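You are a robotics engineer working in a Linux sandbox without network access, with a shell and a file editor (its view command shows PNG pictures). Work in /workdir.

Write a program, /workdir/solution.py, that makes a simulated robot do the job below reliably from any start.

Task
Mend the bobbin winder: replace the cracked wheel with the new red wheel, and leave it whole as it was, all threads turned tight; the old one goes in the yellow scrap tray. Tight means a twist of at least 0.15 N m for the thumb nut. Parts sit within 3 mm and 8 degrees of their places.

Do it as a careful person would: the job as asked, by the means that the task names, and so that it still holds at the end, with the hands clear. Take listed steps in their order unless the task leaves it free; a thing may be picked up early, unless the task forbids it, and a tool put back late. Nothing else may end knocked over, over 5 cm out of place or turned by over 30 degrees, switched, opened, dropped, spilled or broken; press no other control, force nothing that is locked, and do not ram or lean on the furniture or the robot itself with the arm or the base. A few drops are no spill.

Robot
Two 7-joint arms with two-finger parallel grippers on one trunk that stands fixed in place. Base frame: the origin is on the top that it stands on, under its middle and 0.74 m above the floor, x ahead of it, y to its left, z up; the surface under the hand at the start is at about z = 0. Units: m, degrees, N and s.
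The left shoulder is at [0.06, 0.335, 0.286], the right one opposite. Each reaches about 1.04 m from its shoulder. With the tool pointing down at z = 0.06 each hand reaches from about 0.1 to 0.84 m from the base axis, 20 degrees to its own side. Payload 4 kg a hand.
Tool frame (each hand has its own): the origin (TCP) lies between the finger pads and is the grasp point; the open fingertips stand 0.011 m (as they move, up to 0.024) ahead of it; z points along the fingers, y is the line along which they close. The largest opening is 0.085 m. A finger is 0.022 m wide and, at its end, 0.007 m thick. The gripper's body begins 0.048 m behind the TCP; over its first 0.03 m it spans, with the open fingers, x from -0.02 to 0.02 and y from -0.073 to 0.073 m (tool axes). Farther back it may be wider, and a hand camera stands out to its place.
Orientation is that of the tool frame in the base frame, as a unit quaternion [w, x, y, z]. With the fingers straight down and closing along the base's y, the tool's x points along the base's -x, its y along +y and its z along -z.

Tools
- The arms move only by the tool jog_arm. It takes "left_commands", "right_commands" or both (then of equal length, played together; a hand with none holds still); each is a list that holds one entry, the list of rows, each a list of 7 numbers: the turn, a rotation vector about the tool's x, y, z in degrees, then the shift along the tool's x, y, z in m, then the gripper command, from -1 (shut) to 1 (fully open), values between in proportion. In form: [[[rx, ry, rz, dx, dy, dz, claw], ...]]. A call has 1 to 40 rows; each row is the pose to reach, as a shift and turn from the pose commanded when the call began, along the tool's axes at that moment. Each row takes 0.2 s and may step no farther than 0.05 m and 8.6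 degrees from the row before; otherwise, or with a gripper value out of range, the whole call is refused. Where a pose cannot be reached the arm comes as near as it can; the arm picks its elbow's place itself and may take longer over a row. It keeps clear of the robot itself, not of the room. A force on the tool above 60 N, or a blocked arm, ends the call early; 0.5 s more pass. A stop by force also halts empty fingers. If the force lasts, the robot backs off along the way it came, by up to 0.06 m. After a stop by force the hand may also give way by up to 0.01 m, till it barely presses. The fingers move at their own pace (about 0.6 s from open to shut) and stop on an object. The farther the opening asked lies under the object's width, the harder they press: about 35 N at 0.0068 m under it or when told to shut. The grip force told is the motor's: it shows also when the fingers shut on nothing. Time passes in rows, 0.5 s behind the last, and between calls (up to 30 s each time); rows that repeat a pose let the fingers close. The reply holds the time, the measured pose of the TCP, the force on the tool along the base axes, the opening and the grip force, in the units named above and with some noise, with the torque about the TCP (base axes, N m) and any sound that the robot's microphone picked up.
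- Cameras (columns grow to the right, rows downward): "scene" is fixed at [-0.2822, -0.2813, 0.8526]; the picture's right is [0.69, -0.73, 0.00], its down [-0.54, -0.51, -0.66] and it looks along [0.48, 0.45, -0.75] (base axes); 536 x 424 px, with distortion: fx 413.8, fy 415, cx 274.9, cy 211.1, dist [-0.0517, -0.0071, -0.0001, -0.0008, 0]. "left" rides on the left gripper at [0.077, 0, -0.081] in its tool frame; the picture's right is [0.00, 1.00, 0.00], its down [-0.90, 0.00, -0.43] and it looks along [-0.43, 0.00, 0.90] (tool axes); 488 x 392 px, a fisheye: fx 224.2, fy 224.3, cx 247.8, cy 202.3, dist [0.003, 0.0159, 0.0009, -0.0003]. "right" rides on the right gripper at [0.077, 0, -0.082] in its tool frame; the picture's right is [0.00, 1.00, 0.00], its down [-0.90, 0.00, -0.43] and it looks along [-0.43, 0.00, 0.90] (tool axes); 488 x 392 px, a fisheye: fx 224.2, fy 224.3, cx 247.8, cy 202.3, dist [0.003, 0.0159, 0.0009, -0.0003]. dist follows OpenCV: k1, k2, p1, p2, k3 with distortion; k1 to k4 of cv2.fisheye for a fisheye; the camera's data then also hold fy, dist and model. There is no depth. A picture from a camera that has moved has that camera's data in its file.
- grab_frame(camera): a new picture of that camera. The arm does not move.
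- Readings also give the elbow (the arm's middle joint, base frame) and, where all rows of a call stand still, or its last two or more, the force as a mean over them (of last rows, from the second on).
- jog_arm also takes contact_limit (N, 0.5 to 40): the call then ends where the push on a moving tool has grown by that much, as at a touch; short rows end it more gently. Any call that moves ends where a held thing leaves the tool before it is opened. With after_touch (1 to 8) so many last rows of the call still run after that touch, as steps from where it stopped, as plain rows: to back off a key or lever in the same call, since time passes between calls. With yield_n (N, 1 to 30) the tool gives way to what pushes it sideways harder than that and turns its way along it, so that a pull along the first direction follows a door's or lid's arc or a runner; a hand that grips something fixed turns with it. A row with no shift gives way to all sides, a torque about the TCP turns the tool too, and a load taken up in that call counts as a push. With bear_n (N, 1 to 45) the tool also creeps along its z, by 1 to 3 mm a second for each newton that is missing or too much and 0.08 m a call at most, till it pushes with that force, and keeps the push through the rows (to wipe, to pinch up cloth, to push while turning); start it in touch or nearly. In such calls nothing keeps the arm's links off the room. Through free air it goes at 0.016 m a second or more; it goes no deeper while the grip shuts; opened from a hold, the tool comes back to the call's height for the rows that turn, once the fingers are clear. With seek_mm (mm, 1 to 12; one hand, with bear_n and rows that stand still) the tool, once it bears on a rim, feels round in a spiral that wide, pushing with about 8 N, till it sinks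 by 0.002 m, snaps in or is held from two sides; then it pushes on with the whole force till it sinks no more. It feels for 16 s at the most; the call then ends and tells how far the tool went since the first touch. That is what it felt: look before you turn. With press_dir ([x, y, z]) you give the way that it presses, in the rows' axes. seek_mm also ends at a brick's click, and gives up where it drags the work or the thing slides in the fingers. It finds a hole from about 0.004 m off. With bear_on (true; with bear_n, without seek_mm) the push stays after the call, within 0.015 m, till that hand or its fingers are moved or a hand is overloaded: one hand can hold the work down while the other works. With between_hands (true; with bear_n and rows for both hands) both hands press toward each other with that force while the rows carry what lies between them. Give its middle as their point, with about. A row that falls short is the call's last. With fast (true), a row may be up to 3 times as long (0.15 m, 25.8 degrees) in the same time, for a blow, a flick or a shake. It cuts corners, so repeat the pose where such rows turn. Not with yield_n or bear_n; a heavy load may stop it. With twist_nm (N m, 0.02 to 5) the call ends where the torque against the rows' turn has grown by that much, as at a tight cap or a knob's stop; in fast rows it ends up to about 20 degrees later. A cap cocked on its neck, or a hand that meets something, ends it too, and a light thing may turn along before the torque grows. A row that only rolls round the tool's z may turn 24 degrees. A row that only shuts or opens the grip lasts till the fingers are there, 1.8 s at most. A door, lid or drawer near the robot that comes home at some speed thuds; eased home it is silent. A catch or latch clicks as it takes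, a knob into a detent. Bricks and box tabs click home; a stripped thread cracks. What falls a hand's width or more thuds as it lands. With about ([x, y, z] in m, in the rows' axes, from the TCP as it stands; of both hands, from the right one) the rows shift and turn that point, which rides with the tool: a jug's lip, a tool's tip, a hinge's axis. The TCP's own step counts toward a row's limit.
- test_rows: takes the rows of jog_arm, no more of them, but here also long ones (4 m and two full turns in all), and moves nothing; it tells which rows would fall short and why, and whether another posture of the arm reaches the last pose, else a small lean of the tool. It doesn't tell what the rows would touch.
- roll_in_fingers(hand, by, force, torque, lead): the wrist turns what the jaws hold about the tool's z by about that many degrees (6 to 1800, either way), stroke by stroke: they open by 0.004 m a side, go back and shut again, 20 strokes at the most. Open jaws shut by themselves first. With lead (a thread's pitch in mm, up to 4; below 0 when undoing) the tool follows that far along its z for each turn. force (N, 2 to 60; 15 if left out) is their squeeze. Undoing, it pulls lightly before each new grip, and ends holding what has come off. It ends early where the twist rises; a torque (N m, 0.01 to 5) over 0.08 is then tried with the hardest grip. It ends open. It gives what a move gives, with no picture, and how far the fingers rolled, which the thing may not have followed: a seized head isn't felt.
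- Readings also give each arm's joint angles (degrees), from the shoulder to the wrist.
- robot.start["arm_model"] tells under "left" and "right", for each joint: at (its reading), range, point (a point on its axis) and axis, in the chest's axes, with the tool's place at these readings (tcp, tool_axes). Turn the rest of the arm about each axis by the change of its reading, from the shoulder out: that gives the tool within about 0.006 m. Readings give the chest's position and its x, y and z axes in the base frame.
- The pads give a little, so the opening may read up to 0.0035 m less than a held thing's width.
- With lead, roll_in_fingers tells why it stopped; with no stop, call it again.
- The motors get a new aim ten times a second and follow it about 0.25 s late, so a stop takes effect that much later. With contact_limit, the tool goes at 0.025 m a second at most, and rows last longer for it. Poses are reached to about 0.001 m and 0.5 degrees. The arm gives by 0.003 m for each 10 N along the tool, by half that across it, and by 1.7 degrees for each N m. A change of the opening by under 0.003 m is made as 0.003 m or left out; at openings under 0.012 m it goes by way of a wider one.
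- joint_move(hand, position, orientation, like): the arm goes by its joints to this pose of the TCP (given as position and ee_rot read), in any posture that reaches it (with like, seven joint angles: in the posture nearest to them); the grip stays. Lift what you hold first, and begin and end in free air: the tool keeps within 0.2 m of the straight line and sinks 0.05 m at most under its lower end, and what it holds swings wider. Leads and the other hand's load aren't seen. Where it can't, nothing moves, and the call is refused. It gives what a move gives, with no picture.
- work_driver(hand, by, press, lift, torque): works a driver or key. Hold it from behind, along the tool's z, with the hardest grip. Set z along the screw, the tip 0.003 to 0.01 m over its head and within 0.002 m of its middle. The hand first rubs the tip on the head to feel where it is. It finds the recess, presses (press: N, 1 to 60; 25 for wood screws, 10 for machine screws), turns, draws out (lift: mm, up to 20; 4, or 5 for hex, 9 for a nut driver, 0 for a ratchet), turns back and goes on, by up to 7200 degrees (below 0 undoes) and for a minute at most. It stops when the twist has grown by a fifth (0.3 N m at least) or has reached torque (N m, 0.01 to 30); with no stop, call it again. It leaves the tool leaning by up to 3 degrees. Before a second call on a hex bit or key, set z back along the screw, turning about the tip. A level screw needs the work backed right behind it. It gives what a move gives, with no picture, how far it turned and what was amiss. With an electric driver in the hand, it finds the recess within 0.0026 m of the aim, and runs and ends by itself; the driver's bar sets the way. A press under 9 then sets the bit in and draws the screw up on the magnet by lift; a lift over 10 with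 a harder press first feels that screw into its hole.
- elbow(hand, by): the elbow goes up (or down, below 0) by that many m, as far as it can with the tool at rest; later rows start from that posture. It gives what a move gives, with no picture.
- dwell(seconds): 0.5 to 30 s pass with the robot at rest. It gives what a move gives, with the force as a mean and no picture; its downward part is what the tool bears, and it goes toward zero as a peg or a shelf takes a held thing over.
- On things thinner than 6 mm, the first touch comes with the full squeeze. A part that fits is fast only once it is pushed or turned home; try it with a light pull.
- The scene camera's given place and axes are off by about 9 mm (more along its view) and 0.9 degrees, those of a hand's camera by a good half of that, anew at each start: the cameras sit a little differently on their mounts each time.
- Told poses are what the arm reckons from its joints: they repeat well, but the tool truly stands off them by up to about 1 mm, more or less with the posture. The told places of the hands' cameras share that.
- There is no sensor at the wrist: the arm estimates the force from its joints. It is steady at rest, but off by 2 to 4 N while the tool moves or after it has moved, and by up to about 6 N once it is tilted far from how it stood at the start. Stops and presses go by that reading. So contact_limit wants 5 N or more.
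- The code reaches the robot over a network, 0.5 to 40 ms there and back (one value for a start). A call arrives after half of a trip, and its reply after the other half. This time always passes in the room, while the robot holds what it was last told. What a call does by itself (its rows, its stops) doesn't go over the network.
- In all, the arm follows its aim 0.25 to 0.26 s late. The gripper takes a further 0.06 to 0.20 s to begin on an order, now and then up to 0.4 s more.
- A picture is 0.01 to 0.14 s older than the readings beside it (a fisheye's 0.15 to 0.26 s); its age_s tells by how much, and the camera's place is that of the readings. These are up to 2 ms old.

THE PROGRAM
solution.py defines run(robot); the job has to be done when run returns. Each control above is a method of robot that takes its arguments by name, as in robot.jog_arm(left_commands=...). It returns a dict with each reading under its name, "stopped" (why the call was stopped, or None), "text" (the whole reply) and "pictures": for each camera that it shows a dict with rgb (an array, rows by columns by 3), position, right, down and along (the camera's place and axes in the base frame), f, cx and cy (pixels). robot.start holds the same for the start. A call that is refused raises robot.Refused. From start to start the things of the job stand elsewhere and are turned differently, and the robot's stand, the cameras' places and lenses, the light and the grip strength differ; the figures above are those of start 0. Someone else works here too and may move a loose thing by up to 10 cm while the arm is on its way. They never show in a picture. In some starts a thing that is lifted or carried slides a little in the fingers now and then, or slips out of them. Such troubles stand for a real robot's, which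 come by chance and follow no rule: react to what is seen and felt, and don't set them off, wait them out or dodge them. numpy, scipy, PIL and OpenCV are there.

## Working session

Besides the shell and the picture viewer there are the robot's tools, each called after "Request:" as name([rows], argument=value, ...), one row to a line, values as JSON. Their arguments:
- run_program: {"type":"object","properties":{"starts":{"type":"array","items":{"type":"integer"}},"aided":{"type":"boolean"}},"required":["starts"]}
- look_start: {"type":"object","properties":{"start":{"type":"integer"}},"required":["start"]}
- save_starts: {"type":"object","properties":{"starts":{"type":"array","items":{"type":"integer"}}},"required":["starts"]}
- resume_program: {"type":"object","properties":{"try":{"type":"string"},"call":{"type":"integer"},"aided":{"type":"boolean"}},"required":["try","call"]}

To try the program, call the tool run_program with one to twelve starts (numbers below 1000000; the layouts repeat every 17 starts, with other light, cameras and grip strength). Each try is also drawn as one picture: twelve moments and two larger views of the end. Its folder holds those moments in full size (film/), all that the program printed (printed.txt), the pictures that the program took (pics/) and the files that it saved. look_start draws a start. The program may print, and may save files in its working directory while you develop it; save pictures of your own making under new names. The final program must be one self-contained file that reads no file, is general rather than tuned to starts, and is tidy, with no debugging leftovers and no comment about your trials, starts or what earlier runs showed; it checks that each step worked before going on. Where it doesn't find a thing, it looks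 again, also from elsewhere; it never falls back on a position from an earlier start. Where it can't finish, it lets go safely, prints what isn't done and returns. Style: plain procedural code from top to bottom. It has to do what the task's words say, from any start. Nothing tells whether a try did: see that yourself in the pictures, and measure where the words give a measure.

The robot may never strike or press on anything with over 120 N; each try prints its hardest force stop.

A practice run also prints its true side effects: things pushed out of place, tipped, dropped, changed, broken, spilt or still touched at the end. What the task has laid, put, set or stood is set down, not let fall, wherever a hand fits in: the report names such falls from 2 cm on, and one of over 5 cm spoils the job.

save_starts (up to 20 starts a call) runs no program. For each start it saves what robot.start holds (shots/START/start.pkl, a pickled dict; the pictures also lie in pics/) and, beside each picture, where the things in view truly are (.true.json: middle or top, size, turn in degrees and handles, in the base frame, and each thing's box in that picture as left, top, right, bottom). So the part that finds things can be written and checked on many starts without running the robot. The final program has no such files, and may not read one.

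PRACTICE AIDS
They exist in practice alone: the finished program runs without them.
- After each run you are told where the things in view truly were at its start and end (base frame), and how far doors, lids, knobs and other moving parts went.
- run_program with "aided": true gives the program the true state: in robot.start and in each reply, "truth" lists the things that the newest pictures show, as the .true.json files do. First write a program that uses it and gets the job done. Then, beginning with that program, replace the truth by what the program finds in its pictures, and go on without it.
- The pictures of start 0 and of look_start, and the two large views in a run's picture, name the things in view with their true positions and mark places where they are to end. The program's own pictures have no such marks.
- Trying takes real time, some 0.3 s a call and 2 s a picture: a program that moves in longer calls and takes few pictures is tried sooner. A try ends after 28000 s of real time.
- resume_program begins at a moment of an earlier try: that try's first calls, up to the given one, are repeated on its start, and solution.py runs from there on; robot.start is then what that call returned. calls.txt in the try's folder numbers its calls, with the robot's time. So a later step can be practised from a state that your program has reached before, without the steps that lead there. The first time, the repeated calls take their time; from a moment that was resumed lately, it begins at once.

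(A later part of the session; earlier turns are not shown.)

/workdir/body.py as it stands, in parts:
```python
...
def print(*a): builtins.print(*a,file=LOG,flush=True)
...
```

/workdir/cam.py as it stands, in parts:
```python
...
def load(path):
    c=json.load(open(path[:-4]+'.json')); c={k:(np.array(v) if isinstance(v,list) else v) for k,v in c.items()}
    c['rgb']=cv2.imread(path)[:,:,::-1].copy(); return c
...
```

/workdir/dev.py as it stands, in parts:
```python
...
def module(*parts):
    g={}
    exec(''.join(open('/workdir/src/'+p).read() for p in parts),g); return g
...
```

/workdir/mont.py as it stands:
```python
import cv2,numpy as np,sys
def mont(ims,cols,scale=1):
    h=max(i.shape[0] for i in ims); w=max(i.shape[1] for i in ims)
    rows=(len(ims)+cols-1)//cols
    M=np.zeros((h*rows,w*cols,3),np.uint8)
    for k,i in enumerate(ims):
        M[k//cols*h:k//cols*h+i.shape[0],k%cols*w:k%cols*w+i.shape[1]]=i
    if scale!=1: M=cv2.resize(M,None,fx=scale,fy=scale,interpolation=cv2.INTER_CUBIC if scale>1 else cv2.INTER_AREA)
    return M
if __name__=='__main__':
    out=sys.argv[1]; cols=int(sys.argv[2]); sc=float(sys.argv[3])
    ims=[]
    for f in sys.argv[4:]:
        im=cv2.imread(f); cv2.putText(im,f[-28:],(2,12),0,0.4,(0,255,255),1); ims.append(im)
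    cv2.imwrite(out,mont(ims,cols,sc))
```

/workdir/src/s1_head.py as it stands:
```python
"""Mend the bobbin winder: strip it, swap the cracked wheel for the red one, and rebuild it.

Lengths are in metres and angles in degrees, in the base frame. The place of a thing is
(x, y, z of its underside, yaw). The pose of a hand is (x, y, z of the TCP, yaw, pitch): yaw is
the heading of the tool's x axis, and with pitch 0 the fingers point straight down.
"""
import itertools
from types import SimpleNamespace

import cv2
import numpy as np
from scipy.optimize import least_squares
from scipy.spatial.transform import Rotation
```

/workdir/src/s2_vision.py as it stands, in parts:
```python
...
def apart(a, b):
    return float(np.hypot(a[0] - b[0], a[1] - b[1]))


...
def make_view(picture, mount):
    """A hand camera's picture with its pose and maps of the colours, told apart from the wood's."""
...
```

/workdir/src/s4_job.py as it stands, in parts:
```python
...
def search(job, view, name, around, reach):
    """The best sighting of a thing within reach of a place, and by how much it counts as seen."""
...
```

```bash
cd /workdir && sed -i 's/d=%s. % (t\[.centre.\]\[:2\], t\[.foot_top_z.\], t\[.yaw.\], t\[.tilt.\], \[round(1000 \* (near\[i\] - t\[.centre.\]\[i\]), 1)/d=%s'"'"' % (t["centre"][:2], t["foot_top_z"], t["yaw"], t["tilt"], [round(1000 * float(near[i] - t["centre"][i]), 1)/' src/dbg.py && cat > lg.sh <<'E'
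#!/bin/bash
# lg.sh run [from to] : summary, or all lines in a time span
if [ -z "$2" ]; then grep -v '^ *[0-9.]* *#\|  pic \|find_route' runs/$1/log.txt; else awk -v a=$2 -v b=$3 '$1>=a && $1<=b' runs/$1/log.txt; fi | sed -E 's/np\.float64\(([^)]*)\)/\1/g; s/(left|right) joints allow a turn about the tool.s z of: /J/; s/; the commanded pose[^J]*//; s/stopped in row/row/; s/the force on the tool changed by as much as was asked/touch/; s/\((left|right) hand\)//' | cut -c1-${W:-230}
E
chmod +x lg.sh; ./lg.sh 010_start2; ./lg.sh 010_start2 455 480
```

```text
   0.0 ===== get_ready () real 0
  13.8 survey {'winder': [0.2272, -0.2493, 0.0, -44.6], 'leaflet': [0.3044, -0.1828, 0.0, -44.4]} cpu 2.8
  13.8 choose left [0.1915, -0.2142, 0.125, 45.4, 0.0] 
  18.9 choose left [0.2628, -0.2844, 0.125, 45.4, 0.0] 
  20.3 choose left [0.2272, -0.2493, 0.125, -44.6, 0.0] 
  23.6 choose left [0.2414, -0.2633, 0.125, -134.6, 0.0] 
  26.8 fit_mount (array([-0.5, -6.1,  4.5]), array([ 0.33, -0.45,  1.08]), [0.2298, -0.2512, 0.0, -45.8], -45.78) 
  26.8 search ('tray', [0.3596, -0.3739, 0.0, 31.5], 0.4, 'TRUE [0.367, -0.378] z[0.0, 0.025] yaw 32.0 tilt 0 d=[-7.4, 4.1]') 
  26.8 search ('tray', [0.3627, -0.3708, 0.0, 30.5], 0.25, 'TRUE [0.367, -0.378] z[0.0, 0.025] yaw 32.0 tilt 0 d=[-4.3, 7.2]') 
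  26.8 search ('tray', [0.3621, -0.3709, 0.0, 31.7], 0.45, 'TRUE [0.367, -0.378] z[0.0, 0.025] yaw 32.0 tilt 0 d=[-4.9, 7.1]') 
  26.8 search ('red wheel', [0.0745, -0.1227, 0.0, 0.0], 0.33, 'TRUE [0.073, -0.126] z[0.0, 0.012] yaw 15.0 tilt 0 d=[1.5, 3.3]') 
  26.8 search ('red wheel', [0.0766, -0.1224, 0.0, 0.0], 0.18, 'TRUE [0.073, -0.126] z[0.0, 0.012] yaw 15.0 tilt 0 d=[3.6, 3.6]') 
  26.8 search ('red wheel', [0.0779, -0.1218, 0.0, 0.0], 0.11, 'TRUE [0.073, -0.126] z[0.0, 0.012] yaw 15.0 tilt 0 d=[4.9, 4.2]') 
  26.8 choose left [-0.0402, -0.1612, 0.025, 299.2, 0.0] 
  26.8 {'winder': [0.2298, -0.2512, 0.0, -45.8], 'leaflet': [0.3002, -0.1855, 0.0, -45.7], 'tray': [0.3621, -0.3709, 0.0, 31.7], 'red wheel': [0.0745, -0.1227, 0.0, 0.0]} reserved [-0.0402, -0.1612, 299.2204]
  26.8 ===== take_off ('bobbin',) real 64
  26.8 choose left [0.2598, -0.282, 0.0707, -45.8, 0.0] 
  37.4 check_hold bobbin [ 0.4 -0.  26.6] -0.2 -> [ 0.9 -0.6 26.6] -0.2 TRUE [0.26, -0.282] z[0.044, 0.056] yaw -45.0 tilt 0 d=[0.4, -0.2]
  37.4    seat by grip minus seat [ 0.6 -0.2  0.   0. ]
  40.7 choose left [0.1845, -0.341, 0.0266, 330.0, 0.0] 
  50.1 ===== take_off ('crank',) real 104
  51.5 choose left [0.2096, -0.2304, 0.0693, 224.2, 0.0] 
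  61.9 check_hold crank [ 0.2  0.  25.4] 90.2 -> [-0.5  0.2 25.4] 90.7 TRUE [0.21, -0.231] z[0.044, 0.076] yaw -46.0 tilt 1 d=[0.0, 1.2]
  61.9    seat by grip minus seat [  0.4   0.6  -0.  360.5]
  65.3 choose left [0.1399, -0.101, 0.0254, 240.0, 0.0] 
  74.5 ===== take_off ('first nut',) real 149
  75.6 choose left [0.1671, -0.1867, 0.0697, 285.0, 0.0] 
  82.4 stroke_middle rel 60 
 187.7 lifts_off True {'first nut': 2256.107252207367, 'second nut': 0} 
 189.1 choose left [0.0785, -0.1899, 0.0276, 315.0, 0.0] 
 200.0 ===== take_off ('second nut',) real 403
 201.2 choose left [0.2926, -0.3157, 0.0697, 285.0, 0.0] 
 209.3 stroke_middle rel 0 
 308.9 lifts_off True {'second nut': 2254.7635710080176} 
 310.2 choose left [0.0964, -0.0427, 0.0279, 315.0, 0.0] 
 321.9 ===== take_off ('cover',) real 649
 323.1 choose left [0.2298, -0.2512, 0.0589, -45.8, 0.0] 
 330.6 check_hold cover [ 0.6  0.  24.8] 0 -> [ 1.5 -0.1 24.8] -0.0 TRUE [0.231, -0.252] z[0.034, 0.043] yaw -45.0 tilt 0 d=[-0.3, 0.4]
 330.6    seat by grip minus seat [ 0.8 -0.5 -0.  -0.1]
 334.4 choose left [-0.0706, -0.1757, 0.0248, -45.8, 0.0] 
 349.1 ===== scrap ('cracked wheel',) real 703
 350.4 choose left [0.241, -0.2626, 0.0399, -45.8, 0.0] 
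 358.6 check_hold cracked wheel [-0.1  0.  25.5] 0.0 -> [-0.7 -0.  25.5] 0.0 TRUE [0.242, -0.263] z[0.014, 0.027] yaw -45.0 tilt 2 d=[-1.4, 0.9]
 358.6    seat by grip minus seat [-0.4  0.5 -0.   0. ]
 361.7 choose left [0.3654, -0.3758, 0.0329, 300.0, 14.0] 
 364.1 search ('tray', [0.3691, -0.377, 0.0, 33.2], 0.02, 'TRUE [0.367, -0.378] z[0.0, 0.025] yaw 32.0 tilt 0 d=[2.1, 1.0]') 
 371.6 search ('tray', [0.3708, -0.3779, 0.0, 30.7], 0.12, 'TRUE [0.367, -0.379] z[0.0, 0.025] yaw 32.0 tilt 0 d=[3.8, 1.1]') 
 371.6 search ('cracked wheel', [0.3762, -0.3875, 0.004, 0.0], 0.4, 'TRUE [0.376, -0.388] z[0.004, 0.016] yaw -59.0 tilt 0 d=[0.2, 0.5]') 
 371.6 sight ('cracked wheel', [0.3763, -0.3875, 0.004, -59.8], 0.4, 'moved', array([0.9, 0. ]), 'TRUE [0.376, -0.388] z[0.004, 0.016] yaw -59.0 tilt 0 d=[0.3, 0.5]') 
 371.6 ===== put_back ('red wheel',) real 749
 372.9 choose left [0.0745, -0.1227, 0.0259, 225.0, 0.0] 
 379.2 search ('red wheel', [0.0731, -0.1261, 0.0, 0.0], 0.54, 'TRUE [0.073, -0.126] z[0.0, 0.012] yaw 15.0 tilt 0 d=[0.1, -0.1]') 
 379.2 sight ('red wheel', [0.0731, -0.1262, 0.0, 0.0], 0.54, 'moved', array([-1.4, -3.6]), 'TRUE [0.073, -0.126] z[0.0, 0.012] yaw 15.0 tilt 0 d=[0.1, -0.2]') 
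 385.9 choose left [0.2404, -0.262, 0.0394, -45.8, 0.0] 
 389.0 check_hold red wheel [ 0.8 -0.  25.4] 134.8 -> [ 0.4 -0.2 25.4] 134.8 TRUE [0.242, -0.263] z[0.065, 0.077] yaw 104.0 tilt 0 d=[-0.5, 0.5]
 403.1 push_home short 0.0 side [ 1.1 -0.1] 
 405.8 sight ('red wheel', [0.2414, -0.2621, 0.014, 89.0], 0.47, 'moved', array([0.4, 0.6]), 'TRUE [0.242, -0.263] z[0.014, 0.026] yaw 103.0 tilt 0 d=[-0.6, 0.9]') 
 405.8 ===== put_back ('cover',) real 822
 407.0 choose left [-0.0706, -0.1768, 0.0249, -45.8, 0.0] 
 410.9 search ('cover', [-0.0697, -0.1765, 0.0, -45.8], 0.55, 'TRUE [-0.07, -0.178] z[0.0, 0.009] yaw -45.0 tilt 0 d=[0.3, 1.5]') cpu 2.0
 410.9 sight ('cover', [-0.0696, -0.1766, 0.0, -45.9], 0.56, 'moved', array([0.9, 0.1]), 'TRUE [-0.07, -0.178] z[0.0, 0.009] yaw -45.0 tilt 0 d=[0.4, 1.4]') 
 419.6 choose left [0.2299, -0.2512, 0.0581, -45.8, 0.0] 
 424.3 check_hold cover [-0.1 -0.  24.1] 0 -> [-0.7 -0.4 24.1] -0.2 TRUE [0.23, -0.251] z[0.083, 0.093] yaw -45.0 tilt 0 d=[-0.5, 0.6]
 434.9 push_home short 0.0 side [1.6 0.5] 
 437.3 sight ('cover', [0.2321, -0.2512, 0.034, -45.8], 0.46, 'moved', array([ 2.3, -0.1]), 'TRUE [0.232, -0.252] z[0.034, 0.043] yaw -45.0 tilt 0 d=[0.1, 0.8]') 
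 437.3 ===== put_back ('first nut',) real 894
 438.3 choose left [0.0795, -0.1917, 0.0267, 315.0, 0.0] 
 441.3 search ('first nut', [0.0793, -0.1909, 0.0, 0.0], 0.38, 'TRUE [0.079, -0.191] z[0.0, 0.015] yaw -58.0 tilt 0 d=[0.3, 0.1]') 
 441.3 sight ('first nut', [0.0793, -0.1909, 0.0, -147.9], 0.36, 'moved', array([-0.2,  0.9]), 'TRUE [0.079, -0.191] z[0.0, 0.015] yaw -58.0 tilt 0 d=[0.3, 0.1]') 
 447.3 choose left [0.167, -0.1865, 0.076, 285.0, 0.0] 
 449.1 stroke_middle rel 60 
 453.2 check_hold first nut [ 0.2  0.  27. ] -103.4 -> [ 0.8 -0.3 27. ] -103.4 TRUE [0.167, -0.187] z[0.099, 0.114] yaw 43.0 tilt 1 d=[0.0, 0.6]
 463.9 lifts_off False {} 
 464.8 stroke_middle rel 60 
 467.7 REFUSED jog_arm row 2 steps farther than a row can; nothing moved {'left_commands': [[[0.0, 0.0, 0.0, 0.0, 0.0, 0.0, -1.0], [-0.025979684924100153, -0.2557859189152954, 15.342197640251275, -0.0020306941613810075, 0.00102642
 474.3 end real 968
 457.6   #222 l jog 14 {'contact_limit': 5} [0.1664, -0.1883, 0.076, 56.7, -0.1] w 0.0252 37.3 F [-0.8, -0.3, 0.6] el [0.07, 0.04, 0.59] STOP row 12 : touchJ[360.0, -70.0]
 462.1   #223 l jog 19 {'bear_n': 4} [0.1667, -0.1879, 0.0756, 266.6, -0.0] w 0.0252 36.9 F [-0.2, -2.5, 4.4] el [0.19, 0.06, 0.58]  J[210.0, -220.0]
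 463.9   #224 l jog 9 {'contact_limit': 7} [0.1667, -0.1879, 0.0756, 266.4, 0.1] w 0.0252 36.4 F [-0.6, -3.2, -0.7] el [0.19, 0.06, 0.58] STOP row 6 : touchJ[210.0, -220.0]
 463.9 lifts_off False {} 
 464.8   #225 l jog 1  [0.1664, -0.1857, 0.0757, 266.3, -0.4] w 0.0364 0.1 F [1.1, -0.6, -0.6] el [0.19, 0.06, 0.58]  J[210.0, -220.0]
 464.8 stroke_middle rel 60 
 467.7   #227 l jog 11  [0.1673, -0.1844, 0.076, 56.9, 0.3] w 0.0364 0.1 F [-0.8, -1.1, -0.4] el [0.03, 0.03, 0.57]  J[350.0, -60.0]
 467.7 REFUSED jog_arm row 2 steps farther than a row can; nothing moved {'left_commands': [[[0.0, 0.0, 0.0, 0.0, 0.0, 0.0, -1.0], [-0.025979684924100153, -0.2557859189152954, 15.342197640251275, -0.0020306941613810075, 0.00102642
 469.1   #228 l jog 5  [0.1671, -0.1845, 0.1179, 56.5, 0.0] w 0.0 28.4 F [0.2, 1.0, 0.1] el [0.03, 0.04, 0.59] STOP row 5 : the held thing left the toolJ[350.0, -70.0]
 469.1 find_route [[0.167, -0.184, 0.37, 56.5, 0.0], [0.459, -0.018, 0.37, -41.3, 0.0], [0.459, -0.018, 0.37, -41.3, 0.0]] 
 474.3   #229 l jog 23  [0.4595, -0.0176, 0.3696, -41.2, -0.3] w 0.0 27.7 F [0.5, 0.7, -0.1] el [0.21, 0.16, 0.64]  J[180.0, -200.0]
 474.3 end real 968
```

```bash
cd /workdir && ./lg.sh 010_start1; echo; ./lg.sh 010_start11
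```

```text
   0.0 ===== get_ready () real 0
  13.6 survey {'winder': [0.2377, -0.2574, 0.0, -45.7], 'leaflet': [0.3613, -0.1646, 0.0, -34.5]} cpu 2.9
  13.6 choose left [0.2028, -0.2216, 0.125, 44.3, 0.0] 
  18.7 choose left [0.2726, -0.2932, 0.125, 44.3, 0.0] 
  20.3 choose left [0.2377, -0.2574, 0.125, -45.7, 0.0] 
  23.5 choose left [0.2517, -0.2717, 0.125, -135.7, 0.0] 
  26.8 fit_mount (array([ 0.9,  6.7, -3.9]), array([-0.8 ,  0.46,  0.22]), [0.2296, -0.2511, 0.0, -45.2], -45.17) 
  26.8 search ('tray', [0.4196, -0.4922, 0.0, -47.3], 0.35, 'TRUE [0.421, -0.499] z[0.0, 0.025] yaw -45.0 tilt 0 d=[-1.4, 6.8]') 
  26.8 search ('tray', [-0.0168, 0.0278, 0.0, 89.4], -0.39, 'TRUE [0.421, -0.499] z[0.0, 0.025] yaw -45.0 tilt 0 d=[-437.8, 526.8]') 
  26.8 search ('tray', [0.417, -0.4957, 0.0, -45.8], 0.41, 'TRUE [0.421, -0.499] z[0.0, 0.025] yaw -45.0 tilt 0 d=[-4.0, 3.3]') 
  26.8 search ('red wheel', [0.0064, -0.1655, 0.0, 0.0], 0.16, 'TRUE [0.001, -0.168] z[0.0, 0.012] yaw -28.0 tilt 0 d=[5.4, 2.5]') 
  26.8 search ('red wheel', [0.0048, -0.1653, 0.0, 0.0], 0.13, 'TRUE [0.001, -0.168] z[0.0, 0.012] yaw -28.0 tilt 0 d=[3.8, 2.7]') 
  26.8 search ('red wheel', [0.0027, -0.1645, 0.0, 0.0], 0.15, 'TRUE [0.001, -0.168] z[0.0, 0.012] yaw -28.0 tilt 0 d=[1.7, 3.5]') 
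  26.8 choose left [0.3946, -0.2811, 0.025, -45.2, 0.0] 
  26.8 {'winder': [0.2296, -0.2511, 0.0, -45.2], 'leaflet': [0.3576, -0.1596, 0.0, -33.7], 'tray': [0.417, -0.4957, 0.0, -45.8], 'red wheel': [0.0064, -0.1655, 0.0, 0.0]} reserved [0.3946, -0.2811, -45.1706]
  26.8 ===== take_off ('bobbin',) real 64
  26.8 choose left [0.2599, -0.2816, 0.0707, -45.2, 0.0] 
  38.0 check_hold bobbin [ 0.4 -0.  26.9] 0.0 -> [ 0.6 -0.3 26.9] 0.0 TRUE [0.261, -0.282] z[0.044, 0.055] yaw -45.0 tilt 0 d=[-0.8, 0.4]
  38.0    seat by grip minus seat [ 0.3 -0.   0.   0. ]
  41.4 choose left [0.2596, -0.1607, 0.0269, 270.0, 0.0] 
  51.5 ===== take_off ('crank',) real 103
  52.9 choose left [0.2091, -0.2305, 0.0693, 224.8, 0.0] 
  60.2 check_hold crank [-0.2  0.  25.8] 89.8 -> [ 0.   0.8 25.8] 94.0 TRUE [0.21, -0.231] z[0.044, 0.076] yaw -45.0 tilt 1 d=[-1.3, 0.6]
  60.2    seat by grip minus seat [-4.000e-01  1.000e-01 -0.000e+00  3.642e+02]
  63.6 choose left [0.1394, -0.0863, 0.0258, 240.0, 0.0] 
  66.2 !! Setback the crank slipped out of the fingers in follow
  68.5 choose left [0.1398, -0.086, 0.0253, 239.8, 0.0] 
  70.1 search ('crank', [0.1498, -0.1083, 0.0, -37.2], 0.52, 'TRUE [0.15, -0.108] z[0.0, 0.032] yaw -32.0 tilt 0 d=[-0.2, -0.3]') 
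  70.1 sight ('crank', [0.1492, -0.096, 0.0, 345.8], -0.08, 'moved', array([  9.4, -10. ]), 'TRUE [0.15, -0.108] z[0.0, 0.032] yaw -32.0 tilt 0 d=[-0.8, 12.0]') 
  70.1 sight ('crank', [0.2167, -0.2374, 0.044, -65.4], -0.16, 'moved', array([ 7.6, -6.9]), 'TRUE [0.15, -0.108] z[0.0, 0.032] yaw -32.0 tilt 0 d=[66.7, -129.4]') 
  70.1 choose left [0.1498, -0.1083, 0.0253, -127.0, 0.0] 
  71.8 search ('crank', [0.15, -0.1077, 0.0, -33.3], 0.54, 'TRUE [0.15, -0.108] z[0.0, 0.032] yaw -32.0 tilt 0 d=[0.0, 0.3]') 
  71.8 sight ('crank', [0.15, -0.1076, 0.0, -33.2], 0.54, 'moved', array([0.3, 0.7]), 'TRUE [0.15, -0.108] z[0.0, 0.032] yaw -32.0 tilt 0 d=[0.0, 0.4]') 
  71.8 sight ('crank', [0.2161, -0.2395, 0.044, -69.7], -0.15, 'moved', array([ 7. , -8.9]), 'TRUE [0.15, -0.108] z[0.0, 0.032] yaw -32.0 tilt 0 d=[66.1, -131.5]') 
  79.1 choose left [0.1396, -0.086, 0.0251, 240.0, 0.0] 
  87.9 ===== take_off ('first nut',) real 170
  89.0 choose left [0.1661, -0.1873, 0.0697, 285.0, 0.0] 
  95.6 stroke_middle rel 60 
 196.8 lifts_off True {'first nut': 2258.0719386804017, 'second nut': 0} 
 198.1 choose left [0.1832, -0.3403, 0.0276, 330.0, 0.0] 
 209.3 ===== take_off ('second nut',) real 419
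 210.7 choose left [0.293, -0.3149, 0.0697, 285.0, 0.0] 
 217.0 stroke_middle rel 0 
 316.1 lifts_off True {'second nut': 2254.0560140652624} 
 317.4 choose left [0.0796, -0.1761, 0.027, 315.0, 0.0] 
 330.4 ===== take_off ('cover',) real 676
 331.5 choose left [0.2296, -0.2511, 0.0589, -45.2, 0.0] 
 338.6 check_hold cover [ 0.1  0.  24.9] 0 -> [ 0.2 -0.6 24.9] -0.2 TRUE [0.231, -0.251] z[0.034, 0.044] yaw -45.0 tilt 1 d=[-0.8, 0.5]
 338.6    seat by grip minus seat [ 0.7  0.6 -0.  -0. ]
 342.6 choose left [0.3945, -0.281, 0.0249, -45.2, 0.0] 
 353.8 ===== scrap ('cracked wheel',) real 723
 355.0 choose left [0.2408, -0.2624, 0.0399, -45.2, 0.0] 
 361.9 check_hold cracked wheel [ 0.1 -0.  26.2] -0.0 -> [ 1.1 -0.7 26.2] -0.0 TRUE [0.242, -0.263] z[0.014, 0.026] yaw -45.0 tilt 0 d=[-0.0, 0.2]
 361.9    seat by grip minus seat [ 1.1 -0.4 -0.  -0. ]
 365.0 choose left None 
 365.0 choose left None 
 365.0 !! Stuck there is no room to set the cracked wheel down in park
 366.2 choose left [0.0645, -0.1011, 0.0262, 330.0, 0.0] 
 381.6 end real 771

   0.0 ===== get_ready () real 0
  13.6 survey {'winder': [0.2159, -0.2574, 0.0, -45.2], 'leaflet': [0.2595, -0.1782, 0.0, -38.1]} cpu 2.8
  13.6 choose left [0.1807, -0.2219, 0.125, 44.8, 0.0] 
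  18.8 choose left [0.2511, -0.2929, 0.125, 44.8, 0.0] 
  20.4 choose left [0.2159, -0.2574, 0.125, -45.2, 0.0] 
  23.6 choose left [0.23, -0.2716, 0.125, -135.2, 0.0] 
  26.8 fit_mount (array([-1.1,  5.7, 10.1]), array([-0.42, -0.59, -0.11]), [0.2284, -0.2519, 0.0, -45.3], -45.26) 
  26.8 search ('tray', [0.4161, -0.496, 0.0, -48.1], 0.32, 'TRUE [0.421, -0.499] z[0.0, 0.025] yaw -45.0 tilt 0 d=[-4.9, 3.0]') 
  26.8 search ('tray', [0.2738, -0.2198, 0.0, 81.2], -0.4, 'TRUE [0.421, -0.499] z[0.0, 0.025] yaw -45.0 tilt 0 d=[-147.2, 279.2]') 
  26.8 search ('tray', [0.4165, -0.4924, 0.0, -46.3], 0.35, 'TRUE [0.421, -0.499] z[0.0, 0.025] yaw -45.0 tilt 0 d=[-4.5, 6.6]') 
  26.8 search ('red wheel', [0.1683, -0.4111, 0.0, 0.0], 0.53, 'TRUE [0.172, -0.412] z[0.0, 0.012] yaw 58.0 tilt 0 d=[-3.7, 0.9]') 
  26.8 search ('red wheel', [0.1692, -0.4094, 0.0, 0.0], 0.51, 'TRUE [0.172, -0.412] z[0.0, 0.012] yaw 58.0 tilt 0 d=[-2.8, 2.6]') 
  26.8 search ('red wheel', [0.1667, -0.4102, 0.0, 0.0], 0.29, 'TRUE [0.172, -0.412] z[0.0, 0.012] yaw 58.0 tilt 0 d=[-5.3, 1.8]') 
  26.8 choose left [0.0334, -0.1769, 0.025, 224.7, 0.0] 
  26.8 {'winder': [0.2284, -0.2519, 0.0, -45.3], 'leaflet': [0.2675, -0.1782, 0.0, -36.3], 'tray': [0.4165, -0.4924, 0.0, -46.3], 'red wheel': [0.1683, -0.4111, 0.0, 0.0]} reserved [0.0334, -0.1769, 224.745]
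  26.8 ===== take_off ('bobbin',) real 60
  26.8 choose left [0.2587, -0.2825, 0.0707, -45.3, 0.0] 
  37.5 check_hold bobbin [ 0.2  0.  26.8] 0.4 -> [-0.   1.2 26.8] 0.4 TRUE [0.26, -0.282] z[0.045, 0.057] yaw -46.0 tilt 2 d=[-2.2, -1.0]
  37.5    seat by grip minus seat [-0.9 -0.5 -0.  -0. ]
  40.8   test: left hand would fall short: row 1, 2 (row 1: the arm would meet the other arm; short by 0.014 m and 2.0 degrees; another posture of the arm reaches the last pose)
  40.8 choose left [0.1983, -0.3417, 0.0268, 300.0, 0.0] 
  50.3 ===== take_off ('crank',) real 99
  51.5 choose left [0.208, -0.2313, 0.0693, 224.7, 0.0] 
  61.1 check_hold crank [ 0.3 -0.  25.2] 90.2 -> [-0.4  0.  25.2] 91.9 TRUE [0.21, -0.231] z[0.044, 0.076] yaw -46.0 tilt 0 d=[-1.6, 0.2]
  61.1    seat by grip minus seat [  0.4   0.5   0.  361.7]
  64.5 choose left [-0.0414, -0.1317, 0.0252, 225.0, 0.0] 
  76.3 ===== take_off ('first nut',) real 148
  77.7 choose left [0.165, -0.188, 0.0697, 285.0, 0.0] 
  86.6 stroke_middle rel 60 
 189.8 lifts_off True {'first nut': 2254.8217729546905, 'second nut': 0} 
 191.1 choose left [0.1681, -0.2969, 0.027, 0.0, 0.0] 
 200.9 ===== take_off ('second nut',) real 392
 205.6 choose left [0.2918, -0.3158, 0.0697, 285.0, 0.0] 
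 212.8 stroke_middle rel 0 
 316.5 lifts_off True {'second nut': 2254.898443825631} 
 317.8 choose left [-0.087, -0.1932, 0.0274, 255.0, 0.0] 
 336.1 ===== take_off ('cover',) real 667
 337.5 choose left [0.2284, -0.2519, 0.0589, -45.3, 0.0] 
 347.8 check_hold cover [ 0.6  0.  25.1] 0 -> [ 0.8  0.7 25.1] 0.2 TRUE [0.23, -0.252] z[0.034, 0.043] yaw -45.0 tilt 1 d=[-1.9, -0.5]
 347.8    seat by grip minus seat [-0.3 -0.6 -0.   0.2]
 351.8 choose left [0.0338, -0.1765, 0.0251, 224.7, 0.0] 
 367.3 ===== scrap ('cracked wheel',) real 726
 368.7 choose left [0.2397, -0.2633, 0.0399, -45.3, 0.0] 
 379.2 check_hold cracked wheel [ 0.2  0.  25.7] -0.1 -> [ 0.8  0.4 25.7] -0.1 TRUE [0.242, -0.263] z[0.014, 0.027] yaw -45.0 tilt 2 d=[-1.9, -0.7]
 379.2    seat by grip minus seat [ 0.4 -0.4  0.  -0. ]
 382.3 choose left None 
 382.3 choose left None 
 382.3 !! Stuck there is no room to set the cracked wheel down in park
 383.4 choose left [-0.1168, -0.1167, 0.0257, 315.0, 0.0] 
 404.5 end real 790
```

```bash
cd /workdir && W=330 ./lg.sh 010_start1 61 89; cat runs/010_start1/printed.txt; ./lg.sh 010_start2 389 436
```

```text
  62.1   #43 l jog 6 {'contact_limit': 16} [0.2089, -0.2307, 0.0823, 225.0, -0.1] w 0.0405 37.8 F [-2.1, -0.8, -3.4] el [0.16, 0.03, 0.56]  J[150.0, -270.0]
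  63.6   #44 l jog 5  [0.2091, -0.2304, 0.1196, 225.0, -0.1] w 0.0405 37.4 F [0.2, -0.9, -0.9] el [0.15, 0.04, 0.58]  J[150.0, -260.0]
  63.6 choose left [0.1394, -0.0863, 0.0258, 240.0, 0.0] 
  66.2   #46 l jog 9  [0.1396, -0.0861, 0.0903, 239.8, 0.2] w 0.0179 3.3 F [1.6, -0.9, -0.1] el [0.11, 0.11, 0.64] STOP row 9 : the held thing left the toolJ[190.0, -210.0]
  66.2 !! Setback the crank slipped out of the fingers in follow
  67.4   #47 l jog 1  [0.1397, -0.0863, 0.0904, 239.8, 0.2] w 0.0255 0.0 F [1.8, -0.4, 0.0] el [0.11, 0.11, 0.64]  J[190.0, -210.0]
  68.5   #48 l jog 3  [0.1395, -0.0855, 0.1203, 239.8, 0.2] w 0.0255 0.0 F [0.9, -1.6, -2.7] el [0.1, 0.13, 0.66]  J[190.0, -230.0]
  68.5 choose left [0.1398, -0.086, 0.0253, 239.8, 0.0] 
  70.1   #50 l jog 3  [0.1399, -0.0863, 0.0895, 239.7, 0.0] w 0.0564 0.1 F [1.2, -0.3, 0.4] el [0.11, 0.11, 0.64]  J[190.0, -210.0]
  70.1   pic 51 left
  70.1 search ('crank', [0.1498, -0.1083, 0.0, -37.2], 0.52, 'TRUE [0.15, -0.108] z[0.0, 0.032] yaw -32.0 tilt 0 d=[-0.2, -0.3]') 
  70.1 sight ('crank', [0.1492, -0.096, 0.0, 345.8], -0.08, 'moved', array([  9.4, -10. ]), 'TRUE [0.15, -0.108] z[0.0, 0.032] yaw -32.0 tilt 0 d=[-0.8, 12.0]') 
  70.1 sight ('crank', [0.2167, -0.2374, 0.044, -65.4], -0.16, 'moved', array([ 7.6, -6.9]), 'TRUE [0.15, -0.108] z[0.0, 0.032] yaw -32.0 tilt 0 d=[66.7, -129.4]') 
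  70.1 choose left [0.1498, -0.1083, 0.0253, -127.0, 0.0] 
  71.8   #53 l jog 2  [0.15, -0.1082, 0.0899, 232.9, 0.0] w 0.0564 0.0 F [-0.5, 0.2, -1.0] el [0.12, 0.1, 0.63]  J[180.0, -210.0]
  71.8   pic 54 left
  71.8 search ('crank', [0.15, -0.1077, 0.0, -33.3], 0.54, 'TRUE [0.15, -0.108] z[0.0, 0.032] yaw -32.0 tilt 0 d=[0.0, 0.3]') 
  71.8 sight ('crank', [0.15, -0.1076, 0.0, -33.2], 0.54, 'moved', array([0.3, 0.7]), 'TRUE [0.15, -0.108] z[0.0, 0.032] yaw -32.0 tilt 0 d=[0.0, 0.4]') 
  71.8 sight ('crank', [0.2161, -0.2395, 0.044, -69.7], -0.15, 'moved', array([ 7. , -8.9]), 'TRUE [0.15, -0.108] z[0.0, 0.032] yaw -32.0 tilt 0 d=[66.1, -131.5]') 
  73.8   #55 l jog 3  [0.1503, -0.1079, 0.0504, 232.9, -0.1] w 0.0564 0.1 F [0.8, -0.4, 1.0] el [0.13, 0.07, 0.61]  J[180.0, -180.0]
  75.7   #56 l jog 7 {'contact_limit': 8} [0.1502, -0.1077, 0.0251, 232.9, -0.1] w 0.0564 0.2 F [-1.1, -1.1, 1.1] el [0.13, 0.06, 0.6]  J[180.0, -170.0]
  77.2   #57 l jog 1  [0.1503, -0.1077, 0.0251, 233.4, 0.1] w 0.0405 37.9 F [-0.9, -2.3, 1.8] el [0.13, 0.06, 0.6]  J[180.0, -170.0]
  79.1   #58 l jog 7  [0.1497, -0.1075, 0.0904, 233.4, -0.1] w 0.0405 37.5 F [0.0, 0.2, -1.3] el [0.12, 0.1, 0.63]  J[180.0, -210.0]
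  79.1 choose left [0.1396, -0.086, 0.0251, 240.0, 0.0] 
  80.7   #60 l jog 3  [0.1399, -0.0862, 0.0896, 239.7, 0.2] w 0.0405 37.7 F [-0.8, -1.4, -0.7] el [0.11, 0.11, 0.64]  J[190.0, -210.0]
  81.6   #61 l jog 2  [0.139, -0.0854, 0.0599, 240.2, 0.2] w 0.0405 37.7 F [0.6, 1.2, 1.5] el [0.11, 0.09, 0.63]  J[190.0, -180.0]
  85.2   #62 l jog 17 {'contact_limit': 6} [0.1393, -0.086, 0.025, 240.2, 0.1] w 0.0405 38.2 F [-2.1, -0.2, 0.6] el [0.12, 0.07, 0.61] STOP row 15 : touchJ[190.0, -170.0]
  86.1   #63 l jog 1  [0.1394, -0.086, 0.0249, 240.2, 0.1] w 0.0545 0.0 F [-2.0, -0.4, 0.0] el [0.12, 0.07, 0.61]  J[190.0, -170.0]
  87.9   #64 l jog 6  [0.1402, -0.0864, 0.09, 239.7, -0.3] w 0.0545 0.0 F [-1.5, 0.9, -0.8] el [0.11, 0.11, 0.64]  J[190.0, -210.0]
  87.9 ===== take_off ('first nut',) real 170
  89.0   #65 l jog 3  [0.14, -0.0865, 0.1201, 239.7, -0.3] w 0.0545 0.0 F [-0.7, -1.6, -1.6] el [0.11, 0.13, 0.65]  J[190.0, -240.0]
  89.0 choose left [0.1661, -0.1873, 0.0697, 285.0, 0.0] 
Stopped because there is no room to set the cracked wheel down. Not done: put the cracked wheel in the tray; fit the red wheel; fit the cover; fit the first nut; fit the second nut; fit the crank; fit the bobbin.
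 389.0   #183 l jog 13  [0.2412, -0.2621, 0.0903, -45.9, 0.2] w 0.0337 36.7 F [-0.9, 0.4, -1.0] el [0.18, 0.02, 0.54]  J[230.0, -170.0]
 389.0   pic 184 left
 389.0 check_hold red wheel [ 0.8 -0.  25.4] 134.8 -> [ 0.4 -0.2 25.4] 134.8 TRUE [0.242, -0.263] z[0.065, 0.077] yaw 104.0 tilt 0 d=[-0.5, 0.5]
 390.4   #185 l jog 4  [0.2408, -0.2621, 0.057, -46.0, 0.0] w 0.0337 36.6 F [-0.3, -0.6, -1.2] el [0.18, 0.0, 0.52]  J[230.0, -170.0]
 392.3   #186 l jog 11 {'contact_limit': 6} [0.2405, -0.2626, 0.0495, -45.5, -0.3] w 0.0337 37.1 F [-0.5, -0.5, 0.7] el [0.18, 0.0, 0.52] STOP row 7 : touchJ[230.0, -170.0]
 403.1   #187 l jog 2 {'bear_n': 7, 'seek_mm': 3} [0.2417, -0.2625, 0.0394, -46.3, 0.1] w 0.0337 37.3 F [-0.9, -0.3, -0.4] el [0.18, -0.0, 0.52] STOP row 2 : it sank and bears again, or is held from two sidesJ[230.0, -180.0] | the
 403.1 push_home short 0.0 side [ 1.1 -0.1] 
 404.3   #188 l jog 1  [0.2416, -0.2625, 0.0392, -46.3, 0.1] w 0.0483 0.0 F [-0.3, 0.0, -1.3] el [0.18, -0.0, 0.52]  J[230.0, -180.0]
 405.8   #189 l jog 5  [0.2408, -0.2629, 0.0906, -45.8, -0.3] w 0.0483 0.1 F [-0.6, -0.3, -0.1] el [0.18, 0.01, 0.54]  J[230.0, -170.0]
 405.8   pic 190 left
 405.8 sight ('red wheel', [0.2414, -0.2621, 0.014, 89.0], 0.47, 'moved', array([0.4, 0.6]), 'TRUE [0.242, -0.263] z[0.014, 0.026] yaw 103.0 tilt 0 d=[-0.6, 0.9]') 
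 405.8 ===== put_back ('cover',) real 822
 407.0   #191 l jog 3  [0.2408, -0.2623, 0.1205, -45.8, -0.2] w 0.0483 0.0 F [0.2, -0.8, -2.8] el [0.17, 0.02, 0.55]  J[230.0, -170.0]
 407.0 find_route [[0.241, -0.262, 0.12, -45.8, -0.2], [0.135, -0.17, 0.12, -45.8, -0.2], [0.135, -0.17, 0.12, -45.8, 0.0], [-0.071, -0.177, 0.12, -45.8, 0.0], [-0.071, -0.177, 0.09, -45.8, 0.0]] 
 407.0 choose left [-0.0706, -0.1768, 0.0249, -45.8, 0.0] 
 407.0 find_route [[0.241, -0.262, 0.12, -45.8, -0.2], [0.135, -0.17, 0.12, -45.8, -0.2], [0.135, -0.17, 0.12, -45.8, 0.0], [-0.071, -0.177, 0.12, -45.8, 0.0], [-0.071, -0.177, 0.09, -45.8, 0.0]] 
 410.9   #193 l jog 16  [-0.0709, -0.1765, 0.089, -45.8, -0.1] w 0.0605 0.0 F [-0.7, 0.3, -1.8] el [0.01, 0.05, 0.6]  J[280.0, -10.0]
 410.9   pic 194 left
 410.9 search ('cover', [-0.0697, -0.1765, 0.0, -45.8], 0.55, 'TRUE [-0.07, -0.178] z[0.0, 0.009] yaw -45.0 tilt 0 d=[0.3, 1.5]') cpu 2.0
 410.9 sight ('cover', [-0.0696, -0.1766, 0.0, -45.9], 0.56, 'moved', array([0.9, 0.1]), 'TRUE [-0.07, -0.178] z[0.0, 0.009] yaw -45.0 tilt 0 d=[0.4, 1.4]') 
 414.1   #195 l jog 3  [-0.069, -0.1767, 0.0489, -45.8, 0.2] w 0.0605 0.1 F [-1.4, 0.0, -0.6] el [0.01, 0.03, 0.58]  J[280.0, -10.0]
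 416.0   #196 l jog 7 {'contact_limit': 8} [-0.0698, -0.1769, 0.0239, -45.8, -0.1] w 0.0605 0.0 F [-0.7, 0.3, -0.9] el [0.0, 0.02, 0.57]  J[280.0, 0.0]
 417.6   #197 l jog 1  [-0.0699, -0.177, 0.0241, -45.8, -0.0] w 0.0439 36.7 F [-0.5, 0.4, -1.5] el [0.0, 0.02, 0.57]  J[280.0, 0.0]
 419.6   #198 l jog 7  [-0.0696, -0.1765, 0.0901, -45.8, -0.0] w 0.0439 37.0 F [-0.4, 1.4, -1.7] el [0.01, 0.05, 0.6]  J[280.0, -10.0]
 419.6 find_route [[-0.07, -0.177, 0.108, -45.8, -0.0], [0.13, -0.164, 0.108, -45.8, -0.0], [0.13, -0.164, 0.108, -45.8, 0.0], [0.23, -0.251, 0.108, -45.8, 0.0], [0.23, -0.251, 0.108, -45.8, 0.0]] 
 419.6 choose left [0.2299, -0.2512, 0.0581, -45.8, 0.0] 
 419.6 find_route [[-0.07, -0.177, 0.108, -45.8, -0.0], [0.13, -0.164, 0.108, -45.8, -0.0], [0.13, -0.164, 0.108, -45.8, 0.0], [0.23, -0.251, 0.108, -45.8, 0.0], [0.23, -0.251, 0.108, -45.8, 0.0]] 
 424.3   #200 l jog 21  [0.2297, -0.2512, 0.1074, -45.8, 0.1] w 0.0439 36.3 F [0.1, -0.6, -1.4] el [0.17, 0.03, 0.55]  J[230.0, -170.0]
 424.3   pic 201 left
 424.3 check_hold cover [-0.1 -0.  24.1] 0 -> [-0.7 -0.4 24.1] -0.2 TRUE [0.23, -0.251] z[0.083, 0.093] yaw -45.0 tilt 0 d=[-0.5, 0.6]
 425.6   #202 l jog 3  [0.2298, -0.2522, 0.087, -45.8, 0.1] w 0.0439 36.1 F [-1.0, -0.3, -1.4] el [0.17, 0.02, 0.55]  J[230.0, -170.0]
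 428.6   #203 l jog 16 {'contact_limit': 6} [0.2299, -0.2527, 0.0681, -45.8, -0.0] w 0.0439 36.5 F [0.2, 0.1, -0.1] el [0.17, 0.01, 0.54] STOP row 12 : touchJ[240.0, -180.0]
 434.9   #204 l jog 2 {'bear_n': 7, 'seek_mm': 3} [0.2316, -0.2515, 0.0581, -45.6, 0.2] w 0.0439 37.1 F [-1.2, -0.1, 0.3] el [0.18, 0.01, 0.53] STOP row 2 : it sank and bears again, or is held from two sidesJ[240.0, -180.0] | the 
 434.9 push_home short 0.0 side [1.6 0.5] 
 435.8   #205 l jog 1  [0.2317, -0.2514, 0.058, -45.6, 0.2] w 0.0585 0.0 F [-0.5, 0.5, 0.3] el [0.18, 0.01, 0.53]  J[240.0, -180.0]
```

View /workdir/runs/010_start11/film.png

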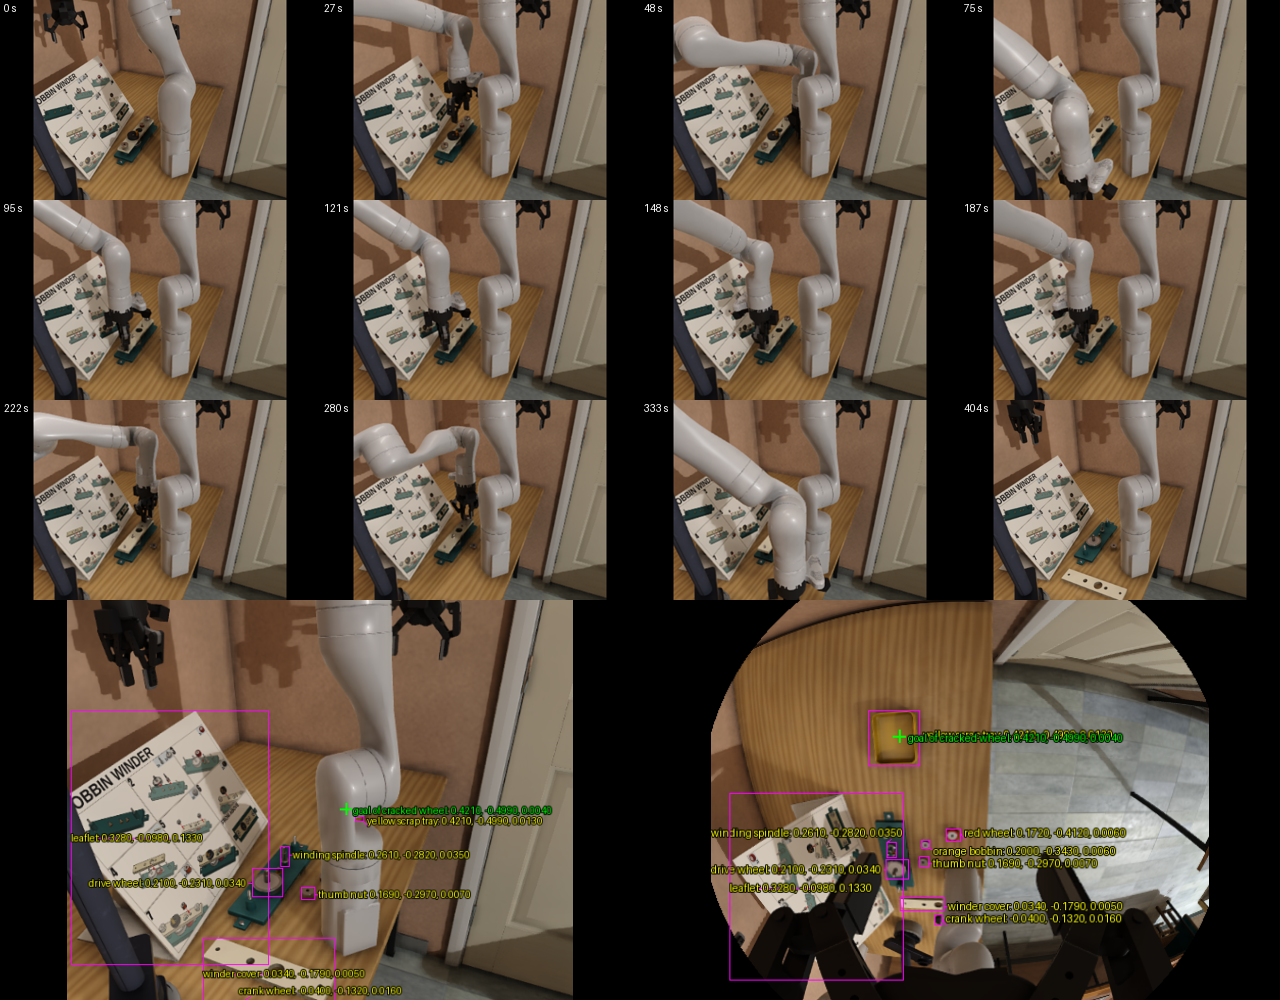

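```bash
cd /workdir && cat dev.py cam.py && ls runs/010_start2/pics | head -20 && python3 - <<'E'
import pickle
r=pickle.load(open('/workdir/runs/010_start2/recs.pkl','rb'))
print(len(r)); print(r[10].keys(), r[10]['pic'].keys(), r[10]['truth'][0])
for x in r: print(x['call'], [(u['kind'],u['name']) for u in x.get('uses',[])])
E
```

```text
import numpy as np, cv2, json, glob, time, sys
from cam import load
from mont import mont
def module(*parts):
    g={}
    exec(''.join(open('/workdir/src/'+p).read() for p in parts),g); return g
def draw(g,view,rgb,shape,place,scale=3,size=None,colour=(0,255,0)):
    P=g['placed'](np.array(place,float),shape.points); u,v=g['project'](view,P)
    im=cv2.resize(rgb[:,:,::-1],None,fx=scale,fy=scale,interpolation=cv2.INTER_CUBIC)
    for a,b in zip(u,v): cv2.circle(im,(int((a+.5)*scale*16-8),int((b+.5)*scale*16-8)),14,colour,-1,cv2.LINE_AA,4)
    if size:
        cx,cy=int(u.mean()*scale),int(v.mean()*scale); w,h=size
        im=cv2.copyMakeBorder(im,h,h,w,w,0)[max(0,cy+h-h//2):cy+h+h//2,max(0,cx+w-w//2):cx+w+w//2]
    return im
import numpy as np, cv2, json
def load(path):
    c=json.load(open(path[:-4]+'.json')); c={k:(np.array(v) if isinstance(v,list) else v) for k,v in c.items()}
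    c['rgb']=cv2.imread(path)[:,:,::-1].copy(); return c
def project(c,P):
    P=np.asarray(P,float); d=P-c['position']
    x,y,z=d@c['right'],d@c['down'],d@c['along']; k=c['dist']
    if c['model']=='fisheye':
        r=np.hypot(x,y)+1e-12; t=np.arctan2(r,z); t2=t*t
        s=t*(1+t2*(k[0]+t2*(k[1]+t2*(k[2]+t2*k[3]))))/r
        u,v=x*s,y*s
    else:
        x,y=x/z,y/z; r2=x*x+y*y; s=1+r2*(k[0]+r2*(k[1]+r2*k[4]))
        u=x*s+2*k[2]*x*y+k[3]*(r2+2*x*x); v=y*s+k[2]*(r2+2*y*y)+2*k[3]*x*y
    return np.stack([c['cx']+c['f']*u,c['cy']+c['fy']*v],-1)
def plane(c,o,a,b,w,h,res):
    i,j=np.meshgrid(np.arange(int(w/res))*res-w/2,np.arange(int(h/res))*res-h/2)
    P=np.array(o)+i[...,None]*np.array(a)+j[...,None]*np.array(b)
    uv=project(c,P).astype(np.float32)
    return cv2.remap(c['rgb'],uv[...,0],uv[...,1],cv2.INTER_CUBIC)
000_left.json
000_left.png
000_right.json
000_right.png
000_scene.json
000_scene.png
005_left.json
005_left.png
008_left.json
008_left.png
010_left.json
010_left.png
014_left.json
014_left.png
017_left.json
017_left.png
021_left.json
021_left.png
024_left.json
024_left.png
22
dict_keys(['call', 'camera', 'truth', 'pic', 'uses']) dict_keys(['position', 'right', 'down', 'along', 'f', 'cx', 'cy', 'fy', 'dist', 'model', 'age_s']) {'name': 'drive wheel', 'centre': [0.21, -0.231, 0.034], 'size': [0.056, 0.056, 0.04], 'yaw': -45.0, 'tilt': 0, 'foot_top_z': [0.014, 0.054]}
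4 []
6 []
8 []
11 []
14 []
17 []
20 [('search', 'tray'), ('search', 'tray'), ('search', 'tray'), ('search', 'red wheel'), ('search', 'red wheel'), ('search', 'red wheel')]
27 [('hold', 'bobbin')]
42 [('hold', 'crank')]
147 [('hold', 'cover')]
162 [('hold', 'cracked wheel')]
167 [('search', 'tray')]
172 [('search', 'tray')]
173 [('search', 'cracked wheel'), ('sight', 'cracked wheel')]
177 [('search', 'red wheel'), ('sight', 'red wheel')]
184 [('hold', 'red wheel')]
190 [('sight', 'red wheel')]
194 [('search', 'cover'), ('sight', 'cover')]
201 [('hold', 'cover')]
207 [('sight', 'cover')]
211 [('search', 'first nut'), ('sight', 'first nut')]
220 [('hold', 'first nut')]
```

```bash
cd /workdir && cat > ev.py <<'E'
import pickle, glob, sys, numpy as np
from dev import *
from types import SimpleNamespace as NS
g=module('s1_head.py','s2_vision.py','s3_motion.py','s4_job.py'); globals().update({k:v for k,v in g.items() if not k.startswith('__')})
NAMES={'bobbin':'orange bobbin','crank':'crank wheel','first nut':'thumb nut','second nut':'thumb nut','cover':'winder cover','tray':'yellow scrap tray'}
def recs(run):
    r=pickle.load(open(f'runs/{run}/recs.pkl','rb'))
    files=sorted([f for f in glob.glob(f'runs/{run}/pics/*.png') if '/000_' not in f],key=lambda f:int(f.split('/')[-1].split('_')[0]))
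    cams=[(f,json.load(open(f[:-4]+'.json'))) for f in files]; i=0
    for x in r:
        while i<len(cams) and not (np.allclose(cams[i][1]['position'],x['pic']['position'],atol=2e-4) and np.allclose(cams[i][1]['right'],x['pic']['right'],atol=2e-3)): i+=1
        if i>=len(cams): break
        x['file']=cams[i][0]; i+=1
        x['pic']['rgb']=cv2.imread(x['file'])[:,:,::-1].copy()
        yield x
E
cat > t5.py <<'E'
from ev import *
import collections
res=collections.defaultdict(list)
for run in sys.argv[1:]:
  for x in recs(run):
    if 'uses' not in x or x['call']<25: continue
    u=x['uses'][0]
    if u['kind']=='hold': continue
    view=make_view(x['pic'],u['mount'])
    for name in ['bobbin','crank','first nut','cracked wheel','red wheel','tray','cover']:
        places={k:v for k,v in u['places'].items() if NAMES.get(k,k)!=NAMES.get(name,name)}
        job=NS(places=places,fallen=set())
        tr=[t for t in x['truth'] if t['name']==NAMES.get(name,name)]
        p,m=search(job,view,name,np.array([*u['position'][:2],0,0]),0.14)
        ok=any(apart(t['centre'],p)<0.012 for t in tr)
        near=min(x['truth'],key=lambda t:apart(t['centre'],p))
        res[name].append((round(m,2),ok,run[4:],x['file'][-14:],near['name'] if apart(near['centre'],p)<0.03 else '-'))
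for n,r in res.items():
    print(n,'true',sorted(m for m,ok,*_ in r if ok)); print('   false',sorted([(m,*o) for m,ok,*o in r if not ok],reverse=True)[:4])
E
time python3 t5.py 010_start3 010_start2 010_start1
```

```text
Traceback (most recent call last):
  File "/workdir/t5.py", line 16, in <module>
    near=min(x['truth'],key=lambda t:apart(t['centre'],p))
  File "/workdir/t5.py", line 16, in <lambda>
    near=min(x['truth'],key=lambda t:apart(t['centre'],p))
                                           ~^^^^^^^^^^
KeyError: 'centre'

real	0m0.716s
user	0m0.724s
sys	0m0.084s
```

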